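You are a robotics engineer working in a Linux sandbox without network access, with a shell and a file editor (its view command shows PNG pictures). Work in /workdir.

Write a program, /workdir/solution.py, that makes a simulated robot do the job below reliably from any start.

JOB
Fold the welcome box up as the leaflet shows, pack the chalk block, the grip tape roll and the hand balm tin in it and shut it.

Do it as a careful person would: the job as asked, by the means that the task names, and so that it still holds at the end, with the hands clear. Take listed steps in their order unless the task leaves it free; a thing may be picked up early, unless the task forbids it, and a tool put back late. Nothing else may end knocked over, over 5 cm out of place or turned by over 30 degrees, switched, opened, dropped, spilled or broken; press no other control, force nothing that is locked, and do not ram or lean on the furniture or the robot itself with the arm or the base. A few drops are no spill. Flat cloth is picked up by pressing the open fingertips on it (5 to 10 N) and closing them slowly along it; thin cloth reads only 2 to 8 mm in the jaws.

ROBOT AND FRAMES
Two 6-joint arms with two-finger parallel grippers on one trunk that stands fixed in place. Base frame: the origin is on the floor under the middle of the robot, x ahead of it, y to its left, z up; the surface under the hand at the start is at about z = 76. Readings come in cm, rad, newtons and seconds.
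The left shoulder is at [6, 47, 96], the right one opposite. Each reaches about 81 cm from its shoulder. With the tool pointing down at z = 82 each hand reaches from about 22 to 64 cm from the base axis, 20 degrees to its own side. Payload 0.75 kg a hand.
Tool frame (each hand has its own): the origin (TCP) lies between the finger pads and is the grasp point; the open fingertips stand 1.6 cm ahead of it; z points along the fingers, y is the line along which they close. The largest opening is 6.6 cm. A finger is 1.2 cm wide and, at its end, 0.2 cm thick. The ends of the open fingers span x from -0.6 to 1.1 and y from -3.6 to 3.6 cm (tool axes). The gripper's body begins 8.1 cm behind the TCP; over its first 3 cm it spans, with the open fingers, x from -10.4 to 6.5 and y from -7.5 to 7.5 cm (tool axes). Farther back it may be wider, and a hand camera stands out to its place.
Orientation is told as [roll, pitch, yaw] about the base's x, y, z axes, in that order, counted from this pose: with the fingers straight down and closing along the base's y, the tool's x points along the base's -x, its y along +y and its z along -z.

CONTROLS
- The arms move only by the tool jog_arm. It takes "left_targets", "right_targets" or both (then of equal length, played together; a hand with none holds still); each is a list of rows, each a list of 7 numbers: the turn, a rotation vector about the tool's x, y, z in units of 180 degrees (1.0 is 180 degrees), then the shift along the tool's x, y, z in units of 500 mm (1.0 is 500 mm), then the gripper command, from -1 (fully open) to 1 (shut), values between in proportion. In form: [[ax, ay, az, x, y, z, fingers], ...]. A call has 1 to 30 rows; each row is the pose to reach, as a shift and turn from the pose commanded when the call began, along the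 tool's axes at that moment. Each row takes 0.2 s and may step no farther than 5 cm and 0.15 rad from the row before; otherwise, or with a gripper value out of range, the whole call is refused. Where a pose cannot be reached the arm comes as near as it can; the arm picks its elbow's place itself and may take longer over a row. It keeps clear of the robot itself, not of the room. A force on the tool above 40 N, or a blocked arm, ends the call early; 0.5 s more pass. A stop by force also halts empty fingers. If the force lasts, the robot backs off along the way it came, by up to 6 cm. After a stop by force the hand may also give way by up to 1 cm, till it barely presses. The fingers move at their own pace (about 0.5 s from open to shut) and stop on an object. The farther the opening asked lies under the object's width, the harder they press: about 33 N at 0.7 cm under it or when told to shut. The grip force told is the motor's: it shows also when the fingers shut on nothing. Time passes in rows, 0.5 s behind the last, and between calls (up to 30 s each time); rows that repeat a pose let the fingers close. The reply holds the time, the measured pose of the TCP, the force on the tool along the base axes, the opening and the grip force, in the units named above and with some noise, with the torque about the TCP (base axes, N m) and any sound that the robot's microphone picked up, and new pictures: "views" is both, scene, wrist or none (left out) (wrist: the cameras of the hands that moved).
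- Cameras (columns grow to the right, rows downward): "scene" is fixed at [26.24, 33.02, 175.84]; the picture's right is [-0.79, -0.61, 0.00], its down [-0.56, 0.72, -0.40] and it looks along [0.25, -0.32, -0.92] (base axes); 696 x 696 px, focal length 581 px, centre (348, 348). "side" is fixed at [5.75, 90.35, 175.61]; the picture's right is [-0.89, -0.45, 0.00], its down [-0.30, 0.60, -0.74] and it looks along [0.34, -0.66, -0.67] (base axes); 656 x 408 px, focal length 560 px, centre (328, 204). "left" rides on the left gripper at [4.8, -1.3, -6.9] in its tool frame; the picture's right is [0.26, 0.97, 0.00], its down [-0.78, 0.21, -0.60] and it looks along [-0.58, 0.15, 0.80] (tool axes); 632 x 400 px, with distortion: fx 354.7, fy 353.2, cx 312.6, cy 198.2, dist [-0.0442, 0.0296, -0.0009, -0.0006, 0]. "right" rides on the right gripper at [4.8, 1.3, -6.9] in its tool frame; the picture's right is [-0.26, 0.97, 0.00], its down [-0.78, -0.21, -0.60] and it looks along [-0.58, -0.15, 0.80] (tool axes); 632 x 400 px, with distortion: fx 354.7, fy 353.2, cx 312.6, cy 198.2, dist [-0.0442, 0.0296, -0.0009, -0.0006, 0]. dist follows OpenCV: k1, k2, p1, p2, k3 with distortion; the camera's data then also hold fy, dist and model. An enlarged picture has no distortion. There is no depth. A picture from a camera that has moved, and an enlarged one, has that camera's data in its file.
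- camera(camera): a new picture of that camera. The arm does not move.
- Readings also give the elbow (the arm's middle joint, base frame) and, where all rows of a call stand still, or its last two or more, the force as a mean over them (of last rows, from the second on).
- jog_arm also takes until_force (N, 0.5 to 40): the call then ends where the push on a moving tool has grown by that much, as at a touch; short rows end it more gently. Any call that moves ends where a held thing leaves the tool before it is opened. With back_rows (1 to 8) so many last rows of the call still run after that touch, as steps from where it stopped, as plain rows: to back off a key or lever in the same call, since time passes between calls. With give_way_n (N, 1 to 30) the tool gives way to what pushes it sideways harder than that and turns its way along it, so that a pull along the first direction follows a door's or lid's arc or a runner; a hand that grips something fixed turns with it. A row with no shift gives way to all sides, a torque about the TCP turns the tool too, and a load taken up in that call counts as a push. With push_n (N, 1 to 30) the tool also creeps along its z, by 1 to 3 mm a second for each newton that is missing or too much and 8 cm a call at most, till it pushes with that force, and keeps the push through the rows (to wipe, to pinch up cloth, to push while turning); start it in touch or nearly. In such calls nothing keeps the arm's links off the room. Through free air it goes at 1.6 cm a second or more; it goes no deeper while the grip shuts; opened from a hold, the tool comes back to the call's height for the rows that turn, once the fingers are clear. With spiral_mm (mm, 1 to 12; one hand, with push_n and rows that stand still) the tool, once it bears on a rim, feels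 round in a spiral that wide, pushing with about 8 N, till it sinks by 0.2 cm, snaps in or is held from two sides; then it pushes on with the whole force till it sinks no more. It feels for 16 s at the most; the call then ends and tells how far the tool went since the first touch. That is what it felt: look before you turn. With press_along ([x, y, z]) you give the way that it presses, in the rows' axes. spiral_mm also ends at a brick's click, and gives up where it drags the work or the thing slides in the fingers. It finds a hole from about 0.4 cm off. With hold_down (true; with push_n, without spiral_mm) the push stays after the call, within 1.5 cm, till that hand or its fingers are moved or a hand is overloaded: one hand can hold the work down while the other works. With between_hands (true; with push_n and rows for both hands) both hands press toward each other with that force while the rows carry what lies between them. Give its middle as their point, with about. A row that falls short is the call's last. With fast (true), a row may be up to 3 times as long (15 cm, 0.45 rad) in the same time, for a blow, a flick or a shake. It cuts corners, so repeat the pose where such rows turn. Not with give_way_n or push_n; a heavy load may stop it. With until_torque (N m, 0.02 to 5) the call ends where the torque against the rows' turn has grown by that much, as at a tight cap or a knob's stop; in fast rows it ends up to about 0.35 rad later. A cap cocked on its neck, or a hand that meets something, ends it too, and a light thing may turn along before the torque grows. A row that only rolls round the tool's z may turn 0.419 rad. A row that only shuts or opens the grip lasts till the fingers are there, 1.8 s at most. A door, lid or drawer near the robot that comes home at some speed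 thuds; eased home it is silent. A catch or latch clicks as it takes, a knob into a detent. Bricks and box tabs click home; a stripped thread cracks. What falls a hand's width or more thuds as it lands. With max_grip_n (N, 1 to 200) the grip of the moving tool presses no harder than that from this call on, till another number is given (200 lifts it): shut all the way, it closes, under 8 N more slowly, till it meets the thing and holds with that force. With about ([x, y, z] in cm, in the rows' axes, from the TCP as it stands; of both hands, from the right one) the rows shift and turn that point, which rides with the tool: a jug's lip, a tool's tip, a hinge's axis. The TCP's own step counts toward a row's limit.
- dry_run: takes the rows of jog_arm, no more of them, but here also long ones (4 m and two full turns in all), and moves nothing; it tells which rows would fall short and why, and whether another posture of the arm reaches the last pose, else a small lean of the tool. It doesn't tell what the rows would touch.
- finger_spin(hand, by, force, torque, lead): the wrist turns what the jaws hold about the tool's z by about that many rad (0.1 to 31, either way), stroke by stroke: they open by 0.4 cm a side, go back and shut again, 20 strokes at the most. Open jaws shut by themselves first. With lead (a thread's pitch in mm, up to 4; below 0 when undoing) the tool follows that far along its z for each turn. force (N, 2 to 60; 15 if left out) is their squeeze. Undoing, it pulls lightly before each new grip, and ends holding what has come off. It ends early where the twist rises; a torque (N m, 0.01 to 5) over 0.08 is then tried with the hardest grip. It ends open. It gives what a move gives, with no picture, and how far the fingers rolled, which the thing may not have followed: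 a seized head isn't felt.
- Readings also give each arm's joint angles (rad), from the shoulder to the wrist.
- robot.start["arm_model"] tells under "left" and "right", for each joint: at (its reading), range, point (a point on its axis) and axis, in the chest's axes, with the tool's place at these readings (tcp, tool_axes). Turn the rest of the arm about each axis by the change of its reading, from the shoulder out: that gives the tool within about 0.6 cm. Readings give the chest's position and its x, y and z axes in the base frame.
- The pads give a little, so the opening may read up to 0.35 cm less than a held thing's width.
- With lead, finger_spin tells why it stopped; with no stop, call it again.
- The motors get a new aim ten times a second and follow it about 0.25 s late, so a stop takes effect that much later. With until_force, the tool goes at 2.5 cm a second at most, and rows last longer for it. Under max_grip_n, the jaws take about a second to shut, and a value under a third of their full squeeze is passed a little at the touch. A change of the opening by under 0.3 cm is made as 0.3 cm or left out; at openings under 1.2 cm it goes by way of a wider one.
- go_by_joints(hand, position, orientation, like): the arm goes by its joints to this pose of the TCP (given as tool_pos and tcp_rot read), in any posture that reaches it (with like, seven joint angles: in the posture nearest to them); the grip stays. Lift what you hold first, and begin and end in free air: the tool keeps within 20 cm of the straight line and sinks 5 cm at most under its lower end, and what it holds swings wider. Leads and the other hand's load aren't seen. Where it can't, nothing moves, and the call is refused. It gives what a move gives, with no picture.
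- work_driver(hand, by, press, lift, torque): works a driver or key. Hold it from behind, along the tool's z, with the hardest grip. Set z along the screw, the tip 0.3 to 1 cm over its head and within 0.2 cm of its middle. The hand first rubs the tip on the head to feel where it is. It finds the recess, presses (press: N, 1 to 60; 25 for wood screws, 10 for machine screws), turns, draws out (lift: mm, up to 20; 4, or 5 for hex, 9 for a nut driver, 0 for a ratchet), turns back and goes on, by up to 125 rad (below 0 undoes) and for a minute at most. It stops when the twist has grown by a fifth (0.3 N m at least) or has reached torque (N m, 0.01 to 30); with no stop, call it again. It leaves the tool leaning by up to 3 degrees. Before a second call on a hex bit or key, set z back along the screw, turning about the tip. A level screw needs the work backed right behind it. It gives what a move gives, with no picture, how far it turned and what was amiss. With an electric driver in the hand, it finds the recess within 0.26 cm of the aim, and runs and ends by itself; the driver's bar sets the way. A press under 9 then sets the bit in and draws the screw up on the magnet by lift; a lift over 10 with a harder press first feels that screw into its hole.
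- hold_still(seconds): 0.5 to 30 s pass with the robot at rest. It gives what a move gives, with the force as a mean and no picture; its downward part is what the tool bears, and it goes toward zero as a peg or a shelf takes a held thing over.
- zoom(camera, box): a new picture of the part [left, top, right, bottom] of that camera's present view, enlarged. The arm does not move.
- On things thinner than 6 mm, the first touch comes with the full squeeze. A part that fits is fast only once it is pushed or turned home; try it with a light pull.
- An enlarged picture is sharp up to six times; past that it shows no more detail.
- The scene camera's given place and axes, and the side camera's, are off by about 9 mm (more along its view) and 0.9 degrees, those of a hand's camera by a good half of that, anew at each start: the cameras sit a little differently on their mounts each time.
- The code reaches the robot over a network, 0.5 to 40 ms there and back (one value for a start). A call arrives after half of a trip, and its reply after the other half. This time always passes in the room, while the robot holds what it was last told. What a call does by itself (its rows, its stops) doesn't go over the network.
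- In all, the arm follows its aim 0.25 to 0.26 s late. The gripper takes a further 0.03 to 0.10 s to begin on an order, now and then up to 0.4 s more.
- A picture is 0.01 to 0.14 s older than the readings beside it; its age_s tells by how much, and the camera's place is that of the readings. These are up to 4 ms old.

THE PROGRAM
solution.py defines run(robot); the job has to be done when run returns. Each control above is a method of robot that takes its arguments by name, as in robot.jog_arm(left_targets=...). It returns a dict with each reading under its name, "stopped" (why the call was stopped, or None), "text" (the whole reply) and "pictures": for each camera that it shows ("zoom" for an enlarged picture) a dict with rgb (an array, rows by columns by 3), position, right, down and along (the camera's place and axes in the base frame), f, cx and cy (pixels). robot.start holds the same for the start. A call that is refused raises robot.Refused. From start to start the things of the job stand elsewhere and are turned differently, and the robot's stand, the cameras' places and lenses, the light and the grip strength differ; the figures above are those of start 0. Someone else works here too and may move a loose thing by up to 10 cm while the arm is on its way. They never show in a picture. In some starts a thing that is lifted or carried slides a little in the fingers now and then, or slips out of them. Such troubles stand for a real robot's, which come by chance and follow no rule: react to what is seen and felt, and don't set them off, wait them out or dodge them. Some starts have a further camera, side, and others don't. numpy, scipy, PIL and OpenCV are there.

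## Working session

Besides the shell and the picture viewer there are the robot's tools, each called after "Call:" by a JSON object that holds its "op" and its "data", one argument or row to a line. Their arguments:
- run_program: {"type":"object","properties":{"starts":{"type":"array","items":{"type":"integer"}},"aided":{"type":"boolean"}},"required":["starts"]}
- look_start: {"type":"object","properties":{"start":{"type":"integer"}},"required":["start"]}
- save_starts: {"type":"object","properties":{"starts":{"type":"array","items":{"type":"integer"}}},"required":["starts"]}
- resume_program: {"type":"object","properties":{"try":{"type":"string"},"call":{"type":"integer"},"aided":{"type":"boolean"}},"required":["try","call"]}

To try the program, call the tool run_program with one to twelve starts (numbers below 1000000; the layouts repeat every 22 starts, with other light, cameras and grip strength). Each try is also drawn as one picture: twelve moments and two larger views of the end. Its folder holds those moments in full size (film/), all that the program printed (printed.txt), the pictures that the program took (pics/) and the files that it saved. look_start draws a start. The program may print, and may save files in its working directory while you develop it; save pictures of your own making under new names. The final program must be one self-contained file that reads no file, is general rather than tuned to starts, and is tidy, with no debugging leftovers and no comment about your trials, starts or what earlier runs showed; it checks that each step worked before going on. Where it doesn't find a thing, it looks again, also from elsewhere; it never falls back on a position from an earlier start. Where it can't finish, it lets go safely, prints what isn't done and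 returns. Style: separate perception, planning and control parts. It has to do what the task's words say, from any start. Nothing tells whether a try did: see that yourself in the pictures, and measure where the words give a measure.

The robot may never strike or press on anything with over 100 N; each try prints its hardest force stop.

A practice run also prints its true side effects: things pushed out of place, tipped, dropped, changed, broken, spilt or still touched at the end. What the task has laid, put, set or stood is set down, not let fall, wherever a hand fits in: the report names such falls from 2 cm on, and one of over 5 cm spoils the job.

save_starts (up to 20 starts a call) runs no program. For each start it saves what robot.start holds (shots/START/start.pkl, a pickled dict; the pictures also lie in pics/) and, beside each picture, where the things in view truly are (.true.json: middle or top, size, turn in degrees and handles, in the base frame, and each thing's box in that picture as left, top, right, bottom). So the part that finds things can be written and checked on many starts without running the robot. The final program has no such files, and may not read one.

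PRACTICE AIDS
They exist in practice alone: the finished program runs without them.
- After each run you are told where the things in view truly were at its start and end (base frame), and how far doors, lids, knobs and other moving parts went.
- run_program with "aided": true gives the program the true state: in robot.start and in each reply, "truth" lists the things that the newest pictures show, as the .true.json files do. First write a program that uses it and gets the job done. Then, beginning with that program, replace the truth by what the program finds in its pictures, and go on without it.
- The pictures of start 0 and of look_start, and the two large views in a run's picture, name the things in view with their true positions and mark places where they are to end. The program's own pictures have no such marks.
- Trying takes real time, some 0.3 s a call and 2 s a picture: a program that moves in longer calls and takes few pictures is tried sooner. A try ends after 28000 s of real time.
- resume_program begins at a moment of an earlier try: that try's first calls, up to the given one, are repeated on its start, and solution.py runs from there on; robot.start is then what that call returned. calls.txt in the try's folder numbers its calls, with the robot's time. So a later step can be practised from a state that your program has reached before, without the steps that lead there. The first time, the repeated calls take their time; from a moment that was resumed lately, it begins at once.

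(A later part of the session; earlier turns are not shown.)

```bash
cd /workdir && cat e_job.py
```

```text
# ----------------------------------------------------------------------------------------------
# Control: looking
# ----------------------------------------------------------------------------------------------

class Lookout:
    """Takes the cameras to where they are needed, and keeps what is known of the box and the goods."""

    VIEWS = {'left': ((0, 10, 0), (-90, 5, 30), (90, 5, -30), (0, -15, 0), (-90, 5, -30), (90, 5, 30), (0, 30, 0)),
             'right': ((0, -15, 0), (-90, 5, 45), (90, 5, -45), (-45, -15, 30), (45, -15, -30), (0, -35, 0))}

    def __init__(self, robot):
        self.robot = robot
        self.left, self.right = Hand(robot, 'left'), Hand(robot, 'right')
        self.tracker = Tracker({'left': self.left.model, 'right': self.right.model}, Box(45, 20, 0))
        self.clutter, self.goods, self.fallen = None, {}, set()

    @property
    def box(self):
        return self.tracker.box

    @property
    def clear_height(self):
        return max(self.box.height + 3, TABLE + 9)

    def view(self, camera, reply=None):
        return self.tracker.view_of(camera, self.robot.camera(camera=camera)['pictures'][camera], reply)

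    def overview(self):
        self.left.park()
        self.right.park()
        return self.view('scene')

    def view_by(self, hand, pose):
        (self.right if hand is self.left else self.left).park()
        hand.travel(pose, self.clear_height, wait=1)
        return self.view(hand.name, hand.reply)

    def survey(self):
        """Finds the flat blank, and what else is on the table."""
        for _ in range(3):
            view = self.overview()
            self.tracker.expect(TableMap(view, view.given).find(self.box, np.arange(-180, 180, 4.0)))
            if self.tracker.observe(view):
                break
        self.clutter = TableMap(view, self.tracker.pose_of(view)).clutter(self.box)

    def calibrate(self, hand, target):
        """Looks at the box from many sides, which shows how far the hand truly is from where it is read."""
        seen = 0
        for twist, lean, roll in self.VIEWS[hand.name]:
            pose = view_from(hand.model, self.box.at(*target), twist, 24, lean, roll, self.box.height + 3)
            seen += bool(pose) and self.tracker.observe(self.view_by(hand, pose))
        if seen < 2:
            raise Trouble('the %s hand does not make out the box' % hand.name)

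    def inspect(self, target, *names, lean=10):
        """Looks at a point of the box, from ever other places, until the box and these creases are made out."""
        hand, seen = self.left, False
        local = (target - self.box.origin) @ self.box.axes
        for twist in (0, -80, 80, None, 0, -40, 40, -120):
            if twist is None:
                seen = seen or self.relocate()
                continue
            pose = view_from(hand.model, self.box.at(*local), twist, 26, lean, lowest=self.box.height + 3)
            if pose and self.tracker.observe(self.view_by(hand, pose)):
                seen = True
                if all(self.tracker.doubt(name) < 2 for name in names):
                    return
        if not seen or any(self.tracker.doubt(name) > 5 for name in names):
            raise Trouble('the box is not made out')

    def approach(self, hand, step, distance):
        """Stops short of a step and looks from there, since an arm's errors are known best in a posture that it looked from."""
        self.tracker.observe(self.view_by(hand, step.withdrawn(distance, OPEN)))

    def relocate(self):
        """Seeks the box all round where it should be; tells whether it is found."""
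        self.tracker.expect(self.box, 7.0, stirred=2.0)
        return self.tracker.observe(self.overview())

    def others(self, name):
        return [good for good in self.goods.values() if good.name != name]

    def sight(self, view, name, near, spread, barred=()):
        """Seeks a good in a picture, but not where another one is, and notes where it is. Unless it stays near where it
        was, it may lie on the board or on the table."""
        finder = GoodsFinder(view, self.tracker.pose_of(view))
        terms = spread, [*barred, *(other.place for other in self.others(name))], name in self.fallen
        good = finder.find(name, near, *terms)
        if good and name in self.goods and (over_box(self.box, good) or norm(good.place - near) > 2.5):
            level = TABLE + (CARD if over_box(self.box, good) else BOARD / 2 * (near[2] > TABLE))
            good = finder.find(name, np.append(near[:2], level), *terms)
        if good:
            self.goods[name] = good
        return good

    def seek(self, *names, doubted=()):
        """Finds goods where they were last, or else anywhere that an arm reaches: from above, then with each hand.
        What the view from above shows at a doubted place is passed over."""
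        overview = self.overview()
        for name in names:
            near = self.goods[name].place if name in self.goods else np.array([42.0, -5.0, TABLE + BOARD])
            spots = ((self.right, *near[:2]), (self.left, *self.box.origin[:2]), (self.right, 36, -8), (self.right, 52, -12),
                     (self.left, 36, 8), (self.left, 52, 12))
            poses = [(hand, view_from(hand.model, np.array([max(x, 36), y, TABLE]), 0, 32, lowest=self.box.height + 3))
                     for hand, x, y in spots]
            if not self.sight(overview, name, near, 28, doubted) and not any(
                    self.sight(self.view_by(hand, pose), name, near, 28) for hand, pose in poses if pose):
                raise Trouble('the %s is not found' % name)


# ----------------------------------------------------------------------------------------------
# Control: the job
# ----------------------------------------------------------------------------------------------

SIDES = 'left side', 'right side'
LOCKED = {'front': 89.5, 'top': 88, 'inner': 92, 'left side': 89.3, 'right side': 89.3, 'left front ear': 90, 'right front ear': 90}


class Job(Lookout):

    def tow(self, name, x, y, yaw):
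        """Takes the box by a side wall, which that also stands up, and slides it to about this place."""
        hand = self.left
        route = [self.box] + slide_route(self.clutter, self.box, self.box.moved(x, y, yaw), hand.model.shoulder)
        setting, held = easiest(hand.model, [towing(route, name, facing) for facing in (1, -1)], lambda plan: plan[1])
        hand.travel(setting[0], self.box.height + 2)
        hand.follow(setting[1:], pace=1.5)
        hand.follow(held[:1], wait=3, max_grip_n=20)
        hand.follow(held[1:], pace=1.5)
        hand.let_go(2.4, 5)
        self.tracker.expect(route[-1], 1.5, stirred=2.0)
        self.inspect(self.box.at(0, 3))

    def drag_nearer(self):
        hand, box = self.left, self.box
        nearer = box.origin + 8 * unit((hand.model.shoulder - box.origin) * [1, 1, 0])
        route = [box] + slide_route(self.clutter, box, box.moved(*nearer[:2], box.yaw), hand.model.shoulder)
        setting, along = dragging(route, hand.model.shoulder)
        hand.travel(setting[0], box.height + 5)
        hand.follow(setting[1:] + along, wait=1)
        hand.let_go(OPEN, 4)
        self.tracker.expect(route[-1], 3.0, stirred=1.0)
        self.inspect(self.box.at(0, 3))

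    def keep_at(self, x, y, yaw, slack):
        """Tows the box to this place unless it is within so many cm of it."""
        for _ in range(2):
            if norm(self.box.origin[:2] - (x, y)) + abs(wrap(self.box.yaw - yaw)) / 4 <= slack:
                return
            self.tow(max(SIDES, key=lambda name: min(self.box.angles[name], 65)), x, y, yaw)
            slack += 4

    def stroke(self, setting, stroke, pinching=False, dwell=0):
        """Sets a tip down, bends a flap, and comes back as far as the flap springs back; tells whether nothing stopped it."""
        hand, steps = self.left, list(stroke.values())
        hand.travel(setting[0], self.box.height + 2)
        if pinching:
            whole = (hand.follow(setting[1:], pace=0.4, wait=1) and hand.grip(0, wait=5, max_grip_n=8)
                     and hand.follow([step.using(0) for step in steps]))
        else:
            whole = (hand.follow(setting[1:2], pace=1.5) and hand.follow(setting[2:] + steps[:1], pace=0.5, wait=2, max_grip_n=8)
                     and hand.follow([step for angle, step in stroke.items() if angle < 100] or steps[:1], pace=0.5)
                     and hand.follow([step for angle, step in stroke.items() if angle >= 100] or steps[-1:], pace=0.5, wait=1,
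                                     max_grip_n=20))
        self.note('bent to %.0f' % max(stroke))
        if whole and (hand.gap > 4 or not pinching):
            if dwell:
                self.robot.hold_still(seconds=dwell)
            back = [step.using(force=step.force / 3) for angle, step in stroke.items() if angle > 0.55 * max(stroke) - 12]
            hand.follow(back[::-2])
        hand.let_go(min(hand.gap + 0.8, OPEN))
        return whole

    def fold_flap(self, name, least, top, dwell=8, place=None):
        """Bends a flap as far as the top angle, again and again, until it rests at the least angle or more. The outer
        tip is raised after a pinch in which the blank slid, and lowered after one in which it missed the edge."""
        model, stops, dip = self.left.model, 0, 0.0
        for _ in range(10):
            if self.box.angles[name] >= least:
                return
            if place:
                self.keep_at(*place)
            rest = self.box.angles[name]
            jaws = easiest_stance(model, self.box, [name], rest < 8)
            firm = max(firmness(jaws, model.shoulder, rest < 8) - 3 * stops, 8)
            if rest < 8:
                overhang = max(4.75 * cosd(self.box.angles['top']), 0) if name == 'front' else 0.0
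                whole = self.stroke(*pinch(jaws, SHAPES[name], max(rest, 0), overhang, firm, dip), pinching=True)
            else:
                whole = self.stroke(*sweep(jaws, SHAPES[name], rest, top, firm), dwell=dwell)
            self.tracker.expect(self.box, 1.0, [((name,), 0, 110)] + [(('top',), 55, 105)] * (name == 'front'), 1.0)
            self.inspect(jaws.pivot - 3 * jaws.out, name)
            slid = (jaws.pivot - self.box.crease(name)[0]) @ jaws.out > 0.5
            stops, dip = stops + (not whole), dip + whole * (-0.7 if slid else 0.9)
        if self.box.angles[name] < least - 4:
            raise Trouble('the %s does not stay up' % name)

    def fold_ear(self, name, least, top, dwell=0):
        for _ in range(4):
            if self.box.angles[name] >= least:
                return
            plans = [ear_sweep(self.box, name, facing, self.box.angles[name], top) for facing in (1, -1)]
            self.stroke(*easiest(self.left.model, plans), dwell=dwell)
            self.tracker.expect(self.box, 1.0, [((name,), 0, 110)], 2.0)
            self.inspect(self.box.crease(name)[0], name)
        if self.box.angles[name] < least - 4:
            raise Trouble('the %s does not stay in' % name)

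    def find_blank(self):
        self.survey()
        self.tracker.lock({'inner': 0})
        self.calibrate(self.left, (0, 3))

    def fold_sides(self):
        """One side is raised where the blank lies; it is the handle by which the blank comes to a free place."""
        model = self.left.model
        if max(self.box.angles[name] for name in SIDES) < 45:
            for _ in range(2):
                if max(ease(model, sweeping(jaws)) for jaws in stances(self.box, SIDES)) < 0.18:
                    self.drag_nearer()
            self.fold_flap(easiest_stance(model, self.box, SIDES).name, 45, 146)
        self.keep_at(42, 30, 0, 3)
        for name in SIDES:
            self.fold_flap(name, 80, 146, place=(41, 30, 0, 8))

    def fold_ears(self):
        for name in ('left front ear', 'left back ear', 'right front ear', 'right back ear'):
            self.keep_at(41, 30, 0, 8)
            self.fold_ear(name, 65, 145)

    def fold_front(self):
        """The crease below the wall's top is bent while the card still lies flat, where the table backs it."""
        if self.box.angles['front'] < 8:
            self.fold_flap('top', 76, 172, place=(40, 34, 0, 10))
        self.fold_flap('front', 42, 92, place=(40, 37, 0, 11))

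    def roll_over(self):
        for name in SIDES:
            self.tow(name, 40, 22, 5)
        self.calibrate(self.right, (0, 0))
        for _ in range(3):
            if not self.left.clicks and self.press_inner_wall():
                for along in (4.5, -4.5, 4.5, -4.5):
                    if self.left.clicks < 2:
                        self.seat_tabs(Jaws(self.box, 'front', 1, 0, along), True)
            if self.left.clicks:
                self.tracker.lock(LOCKED)
                self.tracker.expect(self.box, 1.0, stirred=2.0)
                return self.inspect(self.box.at(0, 0))
            self.tracker.lock({})
            self.tracker.expect(self.box, 1.5, [(('front',), 35, 92), (('top',), 60, 100), (('inner',), 0, 105)], 3.0)
            self.inspect(self.box.at(0, -5), 'front')
            self.keep_at(40, 22, 5, 2.5)
        raise Trouble('the tabs do not click home')

    def press_inner_wall(self):
        """The left hand holds the front wall up, the right presses the inner wall over the ears, the left takes it home.
        Tells whether the inner wall came down."""
        left, right, box = self.left, self.right, self.box
        jaws = Jaws(box, 'front', 1, 20, -2.3)
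        (setting, holding), (around, squeeze) = holding_up(jaws, box.angles['front']), squeezing(box, jaws)
        pressing = easiest(right.model, [pressing_over(box, tilt, lean) for tilt in range(10, 50, 5) for lean in (25, 32)])
        left.park()
        right.travel(pressing[0].withdrawn(9, 0), TABLE + 18)
        left.travel(setting[0], box.height + 2)
        left.follow(setting[1:2], pace=1.5)
        left.follow(setting[2:] + holding[:1], pace=0.5, wait=2, max_grip_n=8)
        left.follow(holding, pace=0.5, wait=1); self.note('held')
        right.follow(pressing, pace=0.3, wait=1); self.note('pressing')
        left.let_go(OPEN, 5)
        left.travel(around[0], TABLE + 7)
        self.note('above')
        left.follow(around[1:2], pace=0.4, wait=1, max_grip_n=200); self.note('wide')
        left.follow(around[2:] + squeeze[:2], pace=0.3, wait=1); self.note('on it')
        right.follow([pressing[-1].withdrawn(12)], pace=1.5)
        for step in squeeze[2:]:
            if left.lag[2] > 0.9:
                left.let_go(left.gap + 1)
                return False
            left.follow([step], pace=0.3, wait=1)
        self.note('down')
        return self.seat_tabs(jaws)

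    def seat_tabs(self, jaws, anew=False):
        """Squeezes the double wall at its foot and rocks it, so that the tabs drop into their slots as it is let go.
        Tells whether the jaws closed on both walls."""
        hand = self.left
        if anew:
            around = jaws.middle(-0.3, 0.3, 90, 3.5)
            hand.travel(around.withdrawn(6), TABLE + 7)
            hand.follow([around])
        hand.grip(0, wait=6, max_grip_n=200)
        for rocks in range(5):
            if rocks >= 2 and hand.gap < 0.9:
                break
            for roll in (6, 0):
                hand.follow([jaws.middle(0.2 - hand.gap / 2, 0.25 + hand.gap / 2 * sind(roll), 90 - roll, 0)], pace=0.3, wait=2)
        self.note('squeezed %.2f' % hand.gap)
        closed = 0.6 < hand.gap < 1.3
        hand.grip(hand.gap + 0.8)
        hand.let_go(hand.gap + 1.4)
        return closed

    def fold_lid_flaps(self):
        self.fold_flap('right wing', 86, 150, place=(42, 26, -3, 4))
        self.fold_flap('left wing', 86, 150, place=(45, 26, -8, 4))
        self.fold_flap('flap', 50, 112, 0, (44, 25, -5, 6))

    def pin_down(self):
        """The right hand presses on the front wall, and begins again if it slips off. Returns the step above the wall."""
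        hand = self.right
        tilt = easiest(hand.model, range(35, 60, 5), lambda tilt: pinning(self.box, tilt), 0.2)
        for inward in (0, 0.4, 0.7, -0.4):
            self.approach(hand, pinning(self.box, tilt)[0], 8)
            above, on, pressing = pinning(self.box, tilt, inward)
            hand.follow([above], pace=1.5)
            if hand.follow([on], pace=0.25, wait=1) and hand.follow([pressing], wait=3) and hand.lag[2] > -0.7:
                return above
            hand.let_go(on.opening, 8)
            self.tracker.expect(self.box, 0.7)
        raise Trouble('the right hand slips off the front wall')

    def raise_back(self):
        """The right hand holds the box down while the left lifts the lid by its flap."""
        left, right = self.left, self.right
        for _ in range(2):
            for name in ('left back ear', 'right back ear'):
                if self.box.angles['back'] < 15 and self.box.angles[name] < 82:
                    self.keep_at(43, 26, -5, 5)
                    self.fold_ear(name, 83, 150, 8)
            self.keep_at(41, 20, -12, 2)
            above, box = self.pin_down(), self.box
            setting, lift, crease = easiest(left.model, [lifting(box, facing, lean) for lean in (25, 15) for facing in (-1, 1)])
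            left.travel(setting[0], box.height + 4)
            left.follow(setting[1:])
            left.follow(lift[:1], wait=4, max_grip_n=20)
            if left.follow(lift, wait=1):
                self.note('raised')
                self.robot.hold_still(seconds=8)
                left.follow(crease[:9], wait=5); self.note('creased')
                left.follow(crease[9:], wait=1)
            left.let_go(3.0)
            right.follow([above, above.withdrawn(9)], pace=1.5)
            self.tracker.expect(box.bent({'back': 46, 'lid': 25, 'flap': 47}), 0.7, [(('back',), 0, 70), (('lid',), 0, 60)], 2.0)
            self.inspect(box.at(0, 5, 4), 'back', 'lid')
            if self.box.angles['back'] > 35 and self.box.closure > 60:
                return
        if self.box.angles['back'] < 18 or self.box.closure < 50:
            raise Trouble('the back wall does not stay up')

    def topple(self, hand, good):
        """Lays a good flat that stands on its rim, with its top up if the arm can do that."""
        ways = (0, -20, 42), (180, 42, -20), (180, -20, 42), (0, 42, -20)
        setting, turning = easiest(hand.model, [toppling(good, good.yaw + twist, *tilts) for twist, *tilts in ways], enough=0.1)
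        hand.travel(setting[0], self.clear_height)
        if hand.follow(setting[1:], wait=1) and hand.grip(0, wait=6, max_grip_n=15):
            hand.follow(turning, wait=1)
        self.note('toppled', hand.name)
        hand.let_go(OPEN, 7)

    def carry(self, hand, name, tilts, place, facing, height):
        """Looks at a good from close by, takes it and sets it down at a place; one that stands on its rim is only laid flat.
        Tells whether it was set down."""
        was = self.goods[name]
        way = easiest(hand.model, grasps(hand.model, was, self.others(name), self.box, tilts),
                      lambda way: carrying(was.place, place, facing, height, *way), 0.15)
        good = self.sight(self.view_by(hand, carrying(was.place, place, facing, height, *way)[0]), name, was.place, 12)
        if good is None or norm(good.place - was.place) > 2.5:
            return False
        if good.on_rim:
            self.topple(hand, good)
            return False
        turned, opening = wrap(4 * (good.yaw - was.yaw)) / 4 * (name == CHALK), way[2]
        _, held, above, laid = carrying(good.place, place, facing, height, way[0] + turned, *way[1:])
        hand.follow([held.withdrawn(5, opening), held.using(opening)], wait=1)
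        width = 4.0 if name == CHALK else 4.5
        if hand.lag[2] < 0.8 and hand.grip(0, wait=6, max_grip_n=15) and hand.gap > width - 0.4:
            self.note('taken', hand.name)
            self.goods[name] = Good(name, *(good.place + place) / 2)
            if hand.travel(above, above.tip[2]) and hand.gap > 2.0 and hand.follow([laid], pace=0.8, wait=1):
                hand.settle(laid)
                self.note('laid', hand.name)
                self.goods[name], opening = Good(name, *place, facing + 90 * (hand.gap > 4.4)), hand.gap + 1.0
                hand.grip(opening)
                hand.let_go(opening, 7)
                return True
        self.fallen.add(name)
        hand.let_go(opening, 7)
        return False

    def pack(self, name):
        """The left hand packs a good; what lies beyond its reach the right hand brings nearer first."""
        left, right = self.left, self.right
        for _ in range(8):
            good, others = self.goods[name], self.others(name)
            if packed(self.box, good):
                return
            if max(ease(left.model, [gripping(good.place, *way[:2]).withdrawn(back) for back in (0, 8)])
                   for way in grasps(left.model, good, others, self.box, (10, 25))) < 0.12:
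                spot = handover_place(self.clutter, self.box, others + [good], (left.model.shoulder, right.model.shoulder))
                if self.carry(right, name, (10, 20, 30, 40), spot, atan2d(*(spot - left.model.shoulder)[1::-1]) + 90, 4.6):
                    continue
            else:
                slot = slot_for(self.box, name, [other for other in others if over_box(self.box, other)])
                if self.carry(left, name, (10, 18, 25), slot, self.box.yaw, 5.6):
                    self.tracker.expect(self.box, 0.5, stirred=1.0)
                    self.inspect(self.box.at(0, 1))
                    if self.sight(self.view('left', left.reply), name, slot, 9):
                        continue
            self.seek(name, doubted=[good.place] * (self.goods[name] is good))
        raise Trouble('the %s is not in the box' % name)

    def pack_all(self):
        self.seek(TIN, ROLL, CHALK)
        for name in (CHALK, ROLL, TIN):
            self.pack(name)

    def shut(self):
        """A lid that has sprung up is seen from above; one that stands ajar shows best from low down, against the table."""
        swung = [(('back',), 42, 87), (('lid',), 20, 95), (('flap',), 25, 85)]
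        for lever in (2.0, 1.6, 2.3, 1.8):
            if self.box.closure < 110:
                self.keep_at(41, 20, -12, 6)
            box = self.box
            self.lower_lid(lever)
            self.tracker.expect(box.bent({'back': 50, 'lid': 45, 'flap': 70}), 0.8, swung, 2.0)
            self.tracker.observe(self.overview())
            for lean in (-20, 10):
                self.tracker.expect(self.box, 0.5, swung)
                self.inspect(box.at(0, 0, 4), 'lid', lean=lean)
                if self.box.closure > 177:
                    return
        raise Trouble('the lid does not stay shut')

    def lower_lid(self, lever):
        """The left hand brings the lid down against the right, which then tucks the flap in and presses the lid home."""
        left, right = self.left, self.right
        tilt = easiest(right.model, (40, 45, 50, 55), lambda tilt: steps_in(tucking(lowered(self.box, 0 * UP), tilt, lever)), 0.2)
        self.approach(right, touching(self.box, tilt, -6.0, 6.0), 7)
        box = self.box
        setting, stroke = easiest(left.model, [cupping(box, facing, lean) for lean in (0, 15, -15, 30, -30) for facing in (-1, 1)])
        stop = [touching(box, tilt, y, 3.2) for y in (-8.5, -7.35)]
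        left.travel(setting[0], box.height + 3)
        right.follow(stop, wait=1)
        left.follow(setting[1:], pace=1.5)
        left.follow(stroke[:3], pace=0.6, wait=1); self.note('lid 62')
        lag = left.lag
        tuck, guide, press = tucking(lowered(box, lag), tilt, lever)
        away = stop[0].shifted(-2.5 * box.axes[:, 1])
        right.follow([stop[0], away, away.shifted((tuck[0].tip - away.tip) * UP), tuck[0]], pace=1.5)
        right.follow(tuck[1:], pace=0.4, wait=1); self.note('flap in', 'right')
        for guiding, lowering in zip(guide, stroke[3:]):
            left.follow([lowering], pace=0.4, wait=1)
            right.follow([guiding], pace=0.4, wait=1); self.note('lowered', 'right')
        right.settle(guide[-1], 0.8); self.note('settled', 'right')
        tucked = (right.actual.tip[2] < guide[-1].tip[2] + 0.7 and left.follow(stroke[-2:-1], pace=0.4, wait=2)
                  and left.lag[2] < lag[2] + 1.0)
        self.note('deeper', 'right')
        if not tucked:
            left.follow(stroke[2:3], pace=0.6)
        right.follow([guide[-1].shifted(-1.2 * box.axes[:, 1]), guide[-1].withdrawn(4)], pace=0.6)
        if tucked:
            left.follow(stroke[-1:], pace=0.4, wait=2); self.note('off', 'right')
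            right.follow(press, pace=0.6, wait=1)
            right.settle(press[-1]); self.note('pressed', 'right')
            self.robot.hold_still(seconds=8)
        else:
            right.follow(stop[:1])
            left.follow(stroke[2::-1])
        left.let_go(OPEN, 12)
        right.follow([right.meant.shifted(3 * UP), press[0].withdrawn(8)])

    def recover(self):
        """Lets go of everything and finds out afresh how the box lies."""
        for hand in (self.left, self.right):
            if not hand.parked and hand.aim:
                hand.let_go(min(hand.gap + 1.5, OPEN))
        self.tracker.expect(self.box, 1.5, stirred=4.0)
        self.inspect(self.box.at(0, 0))

    def attempt(self, stage):
        """Does a stage of the job, beginning it again after trouble; returns what kept it from being done, if anything."""
        trouble = None
        for _ in range(3):
            try:
                if trouble and self.clutter is not None:
                    self.recover()
                return stage()
            except (Trouble, self.robot.Refused) as new:
                trouble = new
                self.note('TROUBLE %s' % new)
        return trouble

    def withdraw(self):
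        for hand in (self.left, self.right):
            with contextlib.suppress(Trouble, self.robot.Refused):
                if not hand.parked and hand.aim and hand.squeeze > 3:
                    hand.let_go(OPEN)
                hand.park()

    def note(self, what, camera='left'):
        pass


def run(robot):
    job = Job(robot)
    stages = [('finding the blank', job.find_blank), ('folding up the sides', job.fold_sides),
              ('folding in the ears', job.fold_ears), ('folding up the front wall', job.fold_front),
              ('rolling the inner wall over', job.roll_over), ("creasing the lid's wings and flap", job.fold_lid_flaps),
              ('folding up the back wall', job.raise_back), ('packing the goods', job.pack_all), ('shutting the box', job.shut)]
    while stages:
        trouble = job.attempt(stages[0][1])
        if trouble:
            print('Stopped, as %s. Not done: %s.' % (trouble, '; '.join(what for what, _ in stages)))
            break
        stages.pop(0)
    job.withdraw()
```

```bash
cd /workdir && cat a_geo.py d_hand.py
```

```text
"""Fold the welcome box, pack the chalk block, the grip tape roll and the hand balm tin, and shut it."""
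import contextlib
import itertools
import math

import cv2
import numpy as np
from scipy.spatial.transform import Rotation

# ----------------------------------------------------------------------------------------------
# Geometry (cm, degrees unless a name says otherwise)
# ----------------------------------------------------------------------------------------------

UP = np.array([0.0, 0.0, 1.0])
TABLE = 76.0
CARD = 0.3


class Trouble(Exception):
    """A step can't be done."""


def sind(a):
    return math.sin(math.radians(a))


def cosd(a):
    return math.cos(math.radians(a))


def atan2d(y, x):
    return math.degrees(math.atan2(y, x))


def wrap(a):
    return (a + 180) % 360 - 180


def norm(v):
    return float(np.linalg.norm(v))


def unit(v):
    return np.asarray(v, float) / norm(v)


def heading(a):
    return np.array([cosd(a), sind(a), 0.0])


def turn(vector):
    return cv2.Rodrigues(np.array(vector, float))[0]


def turn_vector(matrix):
    return Rotation.from_matrix(matrix).as_rotvec()


def about(axis, degrees):
    return turn(np.asarray(axis, float) * math.radians(degrees))


def axes_from(z, x):
    z = unit(z)
    x = unit(np.asarray(x, float) - z * (z @ x))
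    return np.column_stack([x, np.cross(z, x), z])


def within(polygon, points):
    """Which of the points lie inside the polygon."""
    a = np.asarray(polygon, float)
    b = np.roll(a, -1, 0)
    x, y = points[:, :1], points[:, 1:2]
    rise = np.where(b[:, 1] == a[:, 1], 1.0, b[:, 1] - a[:, 1])
    crossed = ((a[:, 1] > y) != (b[:, 1] > y)) & (x < a[:, 0] + (y - a[:, 1]) * (b[:, 0] - a[:, 0]) / rise)
    return crossed.sum(1) % 2 == 1


# ----------------------------------------------------------------------------------------------
# Model of the box: x to its right, y towards the lid, the origin under the middle of the base
# ----------------------------------------------------------------------------------------------

def mirrored(half):
    return half + [(-x, y) for x, y in reversed(half)]


def blank_pattern():
    """name: (parent, middle of its crease, the way outward, outline), as the blank lies flat."""
    panels = {
        'base': (None, None, None, mirrored([(8.65, -7.16), (8.65, 7.16)])),
        'front': ('base', (0, -7.16), (0, -1), mirrored([(8.8, -7.16), (8.8, -11.47)])),
        'top': ('front', (0, -11.47), (0, -1), mirrored([(8.4, -11.47), (8.4, -12.14)])),
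        'inner': ('top', (0, -12.14), (0, -1), mirrored(
            [(8.4, -12.14), (8.1, -16.22), (6.5, -16.22), (6.33, -16.52), (3.2, -16.52), (3.05, -16.22)])),
        'back': ('base', (0, 7.16), (0, 1), mirrored([(8.65, 7.16), (8.65, 11.47)])),
        'lid': ('back', (0, 11.47), (0, 1), mirrored([(8.3, 11.47), (8.3, 24.8)])),
        'flap': ('lid', (0, 24.8), (0, 1), mirrored([(7.73, 24.8), (6.58, 28.26)])),
    }
    right = {
        'side': ('base', (8.65, 0), (1, 0), [(8.65, -6.9), (12.96, -6.9), (12.96, 6.9), (8.65, 6.9)]),
        'front ear': ('side', (10.9, -6.83), (0, -1),
                      [(9.0, -6.83), (9.0, -12.39), (11.77, -12.39), (12.78, -10.4), (12.78, -6.83)]),
        'back ear': ('side', (10.9, 6.83), (0, 1),
                     [(9.0, 6.83), (9.0, 11.85), (11.8, 11.85), (12.78, 9.85), (12.78, 6.83)]),
        'wing': ('lid', (8.22, 19), (1, 0), [(8.22, 24.05), (11.73, 22.75), (11.73, 15.9), (11.02, 14.55),
                                            (10.33, 13.46), (9.66, 12.73), (8.95, 12.23), (8.22, 12.1)]),
    }
    for side, s in (('left ', -1), ('right ', 1)):
        for name, (parent, (hx, hy), (ox, oy), outline) in right.items():
            parent = side + parent if parent == 'side' else parent
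            panels[side + name] = (parent, (s * hx, hy), (s * ox, oy), [(s * x, y) for x, y in outline])
    return panels


PANELS = blank_pattern()
FLAPS = [name for name in PANELS if name != 'base']


def lineage(name):
    """The flaps whose creases carry this panel, itself included."""
    return [] if name == 'base' else lineage(PANELS[name][0]) + [name]


def carried_by(flaps):
    return [name for name in PANELS if set(flaps) & set(lineage(name))]


class Box:
    """Where the blank lies and how far each crease is bent (0 is flat, 90 is done)."""

    def __init__(self, x, y, yaw, angles=None):
        self.origin, self.yaw = np.array([x, y, TABLE]), float(yaw)
        self.axes = about(UP, yaw)
        self.angles = {**dict.fromkeys(FLAPS, 0.0), **(angles or {})}
        self._placings = {'base': (self.axes, self.origin)}

    @property
    def height(self):
        return max(self.on(name, x, y)[2] for name, panel in PANELS.items() for x, y in panel[3]) + CARD / 2

    @property
    def closure(self):
        """How far the lid has turned: 180 is shut."""
        return self.angles['back'] + self.angles['lid']

    def bent(self, angles):
        return Box(*self.origin[:2], self.yaw, {**self.angles, **angles})

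    def moved(self, x, y, yaw):
        return Box(x, y, yaw, self.angles)

    def at(self, x, y, z=0.0):
        return self.origin + self.axes @ np.array([x, y, z], float)

    def placing(self, name):
        """The rotation and the shift that take a point of the flat pattern into the base frame."""
        if name not in self._placings:
            parent, crease, outward, _ = PANELS[name]
            axes, shift = self.placing(parent)
            fold = about([outward[1], -outward[0], 0], self.angles[name])
            pivot = np.array([*crease, CARD / 2])
            self._placings[name] = axes @ fold, shift + axes @ (pivot - fold @ pivot)
        return self._placings[name]

    def on(self, name, x, y, z=CARD / 2):
        axes, shift = self.placing(name)
        return shift + axes @ np.array([x, y, z], float)

    def crease(self, name):
        """A flap's crease: its middle, its axis, and the way that the flap points when it is unbent."""
        parent, crease, outward, _ = PANELS[name]
        axes, _ = self.placing(parent)
        return self.on(parent, *crease), axes @ [outward[1], -outward[0], 0], axes @ [*outward, 0]


# ----------------------------------------------------------------------------------------------
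# Model of the goods
# ----------------------------------------------------------------------------------------------

CHALK, ROLL, TIN = 'chalk block', 'grip tape roll', 'hand balm tin'
BOARD = 0.9


def circle(radius):
    return [(radius * cosd(a), radius * sind(a)) for a in range(0, 360, 15)]


class Good:
    """A thing to be packed: the place under its middle, how it is turned, and how far it has tumbled over that way."""

    SHAPES = {CHALK: (mirrored([(2.5, -2.0), (2.5, 2.0)]), 2.8), ROLL: (circle(2.25), 2.5), TIN: (circle(2.35), 2.4)}

    def __init__(self, name, x, y, z, yaw=0.0, tumble=0):
        self.name, self.place, self.yaw, self.tumble = name, np.array([x, y, z], float), yaw, tumble

    @property
    def on_rim(self):
        return self.tumble == 90

    @property
    def round(self):
        return self.name != CHALK and not self.on_rim

    def moved(self, shift, degrees=0.0):
        return Good(self.name, *self.place + shift, self.yaw + degrees, self.tumble)

    @property
    def corners(self):
        outline, height = self.SHAPES[self.name]
        corners = np.array([(x, y, z) for z in (-height / 2, height / 2) for x, y in outline])
        corners = corners @ (about(UP, self.yaw) @ about([0, 1, 0], self.tumble)).T
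        return corners - corners[:, 2].min() * UP + self.place


# ----------------------------------------------------------------------------------------------
# Model of an arm. A pose is that of the point between the fingertips, where they truly are.
# ----------------------------------------------------------------------------------------------

DOWN = np.diag([-1.0, 1.0, -1.0])
TIP = np.array([0.27, 0.0, 1.6])
OPEN = 6.6


def spin_y(a):
    c, s = math.cos(a), math.sin(a)
    return np.array([[c, 0, s], [0, 1, 0], [-s, 0, c]])


def spin_z(a):
    c, s = math.cos(a), math.sin(a)
    return np.array([[c, -s, 0], [s, c, 0], [0, 0, 1]])


def picture_pose(picture):
    left, _, right = np.linalg.svd(np.column_stack([picture['right'], picture['down'], picture['along']]))
    return np.array(picture['position'], float), left @ right


class ArmModel:
    """Kinematics of one arm, with the errors of its joint zeros, of its foot and of its camera mount."""

    UPPER, KINK, FORE, HAND = math.hypot(30, 6), math.atan2(6, 30), 30.0, 20.0
    STIFFNESS = np.array([77.0, 130.0, 300.0, 50.0, 60.0, 40.0])  # N m / rad
    WORK = np.array([42.0, 10.0, TABLE])

    def __init__(self, hand, start):
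        given = start['arm_model'][hand]
        self.hand, self.side = hand, -1 if hand == 'left' else 1
        self.shoulder = np.array([6.0, -47.0 * self.side, 96.0])
        self.range = np.delete(np.array(given['range'], float), 2, 0)
        self.error = np.zeros(18)
        tcp, axes = self.read_pose(start)
        place, view = picture_pose(start['pictures'][hand])
        self.mount = axes.T @ (place - tcp), axes.T @ view

    def read_pose(self, reply):
        axes = Rotation.from_euler('xyz', reply[self.hand + '_tcp_rot']).as_matrix() @ DOWN
        return np.array(reply[self.hand + '_tool_pos'], float), axes

    def read_joints(self, reply):
        told = np.delete(np.array(reply[self.hand + '_joint angles'], float), 2)
        finer = self.nominal_joints(*self.read_pose(reply), near=told)
        return finer if finer is not None and np.abs(finer - told).max() < 0.01 else told

    def picture_joints(self, picture, reply):
        """The joints at the moment of a picture, which was taken at about these readings."""
        place, view = picture_pose(picture)
        axes, near = view @ self.mount[1].T, self.read_joints(reply)
        finer = self.nominal_joints(place - axes @ self.mount[0], axes, near)
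        return near if finer is None else finer

    def nominal(self, q):
        swing = spin_z(self.side * q[0])
        fore = swing @ spin_y(q[1] + q[2])
        axes = fore @ spin_z(self.side * q[3]) @ spin_y(q[4]) @ spin_z(self.side * q[5])
        elbow = self.shoulder + self.UPPER * (swing @ spin_y(q[1] + self.KINK))[:, 2]
        return elbow + self.FORE * fore[:, 2] + self.HAND * axes[:, 2], axes

    def nominal_joints(self, tcp, axes, near=None):
        wrist = tcp - self.HAND * axes[:, 2] - self.shoulder
        bend = (wrist @ wrist - self.UPPER ** 2 - self.FORE ** 2) / (2 * self.UPPER * self.FORE)
        if abs(bend) > 1:
            return None
        swing, elbow = math.atan2(wrist[1], wrist[0]), math.acos(bend)
        lift = (math.atan2(math.hypot(*wrist[:2]), wrist[2])
                - math.atan2(self.FORE * math.sin(elbow), self.UPPER + self.FORE * math.cos(elbow)))
        m = (spin_z(swing) @ spin_y(lift + elbow)).T @ axes
        q = np.array([self.side * swing, lift - self.KINK, elbow + self.KINK, self.side * math.atan2(m[1, 2], m[0, 2]),
                      math.acos(np.clip(m[2, 2], -1, 1)), self.side * math.atan2(m[2, 1], -m[2, 0])])
        return q if near is None else near + (q - near + np.pi) % (2 * np.pi) - np.pi

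    def tool(self, q, error=None):
        error = self.error if error is None else error
        tcp, axes = self.nominal(q + error[:6])
        foot = turn(error[9:12])
        return foot @ (tcp - self.WORK) + self.WORK + error[6:9], foot @ axes

    def tip(self, q):
        tcp, axes = self.tool(q)
        return tcp + axes @ TIP, axes

    def camera(self, q, error):
        tcp, axes = self.tool(q, error)
        return tcp + axes @ (self.mount[0] + error[12:15]), axes @ self.mount[1] @ turn(error[15:18])

    def joints(self, tip, axes, near=None):
        """The readings at which the fingertips truly have this pose, or None."""
        foot = turn(self.error[9:12]).T
        tcp = foot @ (tip - axes @ TIP - self.WORK - self.error[6:9]) + self.WORK
        q = self.nominal_joints(tcp, foot @ axes, None if near is None else near + self.error[:6])
        return None if q is None else q - self.error[:6]

    def margin(self, q):
        """How far the nearest joint is from its end, or the elbow from straight (rad)."""
        if q is None:
            return -1.0
        return min((q - self.range[:, 0]).min(), (self.range[:, 1] - q).min(), q[2] - self.KINK - 0.2, q[4] - 0.1)

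    def slack(self, q):
        """How far each joint sags under the arm's weight, and the half width of its dead band (rad)."""
        along = self.nominal(q)[1][:, 2] @ heading(math.degrees(self.side * q[0]))
        fore = math.sin(q[1] + q[2]) + 0.35 * along
        upper = 0.55 * math.sin(q[1] + self.KINK) + 0.45 * fore
        return (np.array([0, 0.0018 - 0.0348 * upper, -0.0038 - 0.0022 * fore, 0, 0, 0]),
                np.array([0.0026, 0.0064 + 0.0175 * upper, 0.0089 - 0.0013 * fore, 0.0031, 0.0041, 0.0028]))

    def jacobian(self, q):
        """The fingertips' shift (cm) for each joint's turn (rad)."""
        def tip(joints):
            tcp, axes = self.nominal(joints)
            return tcp + axes @ TIP
        return np.column_stack([(tip(q + step) - tip(q)) / 1e-4 for step in 1e-4 * np.eye(6)])

    def wind_up(self, q, force):
        """How far the joints' aims have to lead for the fingertips to push with this force (N)."""
        return self.jacobian(q).T @ force / 100 / self.STIFFNESS if np.any(force) else np.zeros(6)


# ----------------------------------------------------------------------------------------------
# Control: moving one arm
# ----------------------------------------------------------------------------------------------

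class Hand:
    """Moves the fingertips along steps, leading each joint by its sag, its dead band and its load."""

    def __init__(self, robot, name):
        self.robot, self.name, self.reply = robot, name, robot.start
        self.model = ArmModel(name, robot.start)
        self.q = self.model.read_joints(self.reply)
        self.aim, self.band, self.force, self.opening = None, np.zeros(6), np.zeros(3), OPEN
        self.jarred, self.parked, self.clicks = False, False, 0

    @property
    def gap(self):
        return self.reply[self.name + '_grip_width']

    @property
    def squeeze(self):
        return self.reply[self.name + '_gripper_force']

    @property
    def meant(self):
        return Step(*self.model.tip(self.q), self.opening, self.force)

    @property
    def actual(self):
        return Step(*self.model.tip(self.model.read_joints(self.reply)), self.opening)

    @property
    def lag(self):
        return self.actual.tip - self.meant.tip

    def adopt(self, aim):
        """The robot now aims at this pose, and is where its readings say."""
        self.aim, self.q, self.force = aim, self.model.read_joints(self.reply), np.zeros(3)
        sag, band = self.model.slack(self.q)
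        aimed = self.model.nominal_joints(*aim, near=self.q)
        self.band = np.zeros(6) if aimed is None else np.clip((aimed - self.q - sag) / band, -1, 1)

    def place_by_joints(self, tcp, axes):
        """Goes to a pose as the readings tell it, which also settles where the robot aims."""
        orientation = Rotation.from_matrix(axes @ DOWN).as_euler('xyz')
        self.reply = self.robot.go_by_joints(hand=self.name, position=tcp.tolist(), orientation=orientation.tolist())
        self.adopt((tcp, axes))
        self.jarred = False

    def rows(self, steps, pace):
        """For each row: the pose to aim at, the opening, and the joints, dead bands and force that go with it."""
        model, rows = self.model, []
        last, q, band, force = self.meant, self.q, self.band, self.force
        for step in steps:
            twist = turn_vector(last.axes.T @ step.axes)
            count = math.ceil(max(norm(step.tip - last.tip) / pace, norm(twist) / min(0.11, 0.02 + pace / 10),
                                  norm(step.force - last.force) / 6, 1e-3))
            opening = last.opening if step.opening is None else step.opening
            for share in np.arange(1, count + 1) / count:
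                new = model.joints(last.tip + share * (step.tip - last.tip), last.axes @ turn(share * twist), q)
                if new is None:
                    raise Trouble('the %s arm cannot reach' % self.name)
                push = last.force + share * (step.force - last.force)
                sag, width = model.slack(new)
                lead = model.wind_up(new, push)
                swung = np.clip(band + (new - q + 0.1 * (lead - model.wind_up(new, force))) / 4e-4, -1, 1)
                if np.abs((swung - band) * width).max() > 0.012:
                    aim = q + model.slack(q)[0] + width * swung + model.wind_up(q, force)
                    rows.append((model.nominal(aim), rows[-1][1] if rows else self.opening, q, swung, force))
                q, band, force = new, swung, push
                rows.append((model.nominal(q + sag + width * band + lead), opening, q, band, force))
            last = step.using(opening)
        return rows

    def follow(self, steps, pace=1.0, wait=0, **options):
        """Plays the steps, about so many cm a row, then waits so many rows; tells whether nothing stopped them."""
        rows = self.rows(steps, pace)
        rows += rows[-1:] * wait
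        for first in range(0, len(rows), 30):
            batch, (tcp, axes) = rows[first:first + 30], self.aim
            targets = [[*(turn_vector(axes.T @ to_axes) / np.pi).tolist(), *((to - tcp) @ axes / 50).tolist(),
                        float(np.clip(1 - 2 * opening / OPEN, -1, 1))] for (to, to_axes), opening, *_ in batch]
            self.reply = self.robot.jog_arm(**{self.name + '_targets': targets}, views='none', **options)
            self.aim, self.opening, self.q, self.band, self.force = batch[-1]
            self.parked, self.clicks = False, self.clicks + self.reply['text'].count('click')
            if 'out of reach' in self.reply['text']:
                self.place_by_joints(*self.model.read_pose(self.reply))
                raise Trouble('the %s arm cannot reach' % self.name)
            if self.reply['stopped']:
                self.opening = self.opening if self.squeeze > 10 else self.gap
                q = self.model.read_joints(self.reply)
                self.adopt(self.model.nominal(q + self.model.slack(q)[0] * ('held thing' in self.reply['stopped'])))
                self.jarred = True
                return False
        return True

    def settle(self, step, most=1.2):
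        """Leads the last step further, by so many cm at most, until the fingertips are as low as it asks or bear on something."""
        lead = 0.0
        for _ in range(4):
            short = self.actual.tip[2] - step.tip[2]
            if short < 0.1 or lead >= most or self.reply[self.name + '_wrist_force'][2] > 17:
                return
            lead = min(lead + short, most)
            self.follow([Step(step.tip - lead * UP, step.axes, step.opening, step.force)], pace=0.4, wait=1)

    def grip(self, opening, wait=3, **options):
        return self.follow([self.meant.using(opening)], wait=wait, **options)

    def let_go(self, opening, distance=6.0):
        """Eases off, opens, and draws the fingers out along their length, even if a stop comes between."""
        here = self.actual
        eased = here.shifted((0.2 + abs(here.axes[2, 1]) * (opening - self.gap) / 2) * UP)
        for _ in range(4):
            if self.follow([eased, eased.using(opening)], wait=1) and self.follow(
                    [self.within_reach(eased.withdrawn(distance, opening))], pace=1.5):
                return
        raise Trouble('the %s hand is stuck' % self.name)

    def within_reach(self, step):
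        """The step, drawn towards the shoulder by up to 10 cm if the arm needs that."""
        for _ in range(20):
            if ease(self.model, [step]) < 0:
                step = step.shifted(-0.5 * unit((step.tip - self.model.shoulder) * [1, 1, 0]))
        return step

    def way_to(self, goal, height):
        """Steps up to a height, across with the wrist turning the way that its joints allow, and down to the goal."""
        start = self.meant.using(force=np.zeros(3))
        end = self.model.joints(goal.tip, goal.axes)
        if end is None:
            raise Trouble('the %s arm cannot reach' % self.name)
        first, last = start.tip + UP * max(height - start.tip[2], 0), goal.tip + UP * max(height - goal.tip[2], 0)
        steps = [Step(first, start.axes)]
        count = math.ceil(max(np.abs(end - self.q).max() / 0.3, norm(last - first) / 10, 1))
        for share in np.arange(1, count + 1) / count:
            tip, axes = self.model.tip(self.q + share * (end - self.q))
            tip[2] = first[2] + share * (last[2] - first[2])
            steps.append(Step(tip, axes, goal.opening))
        return [self.within_reach(step) for step in steps] + [goal]

    def travel(self, goal, height=TABLE + 9, **options):
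        height = max(height, TABLE + 24) if self.parked else height
        if self.jarred:
            self.follow(self.way_to(goal, height)[:1], pace=2.0, wait=1)
            self.place_by_joints(*self.aim)
        return self.follow(self.way_to(goal, height), pace=3.5, **options)

    def park(self):
        """Rises, and goes to the side, out of the other arm's way and out of the scene camera's."""
        if not self.parked:
            if self.aim is not None and self.actual.tip[2] < TABLE + 24:
                self.follow(self.way_to(self.meant, TABLE + 25)[:1], pace=3.0)
            self.place_by_joints(np.array([25.0, -72 * self.model.side, 106]), about(UP, -45 * self.model.side) @ DOWN)
            self.parked = True
```

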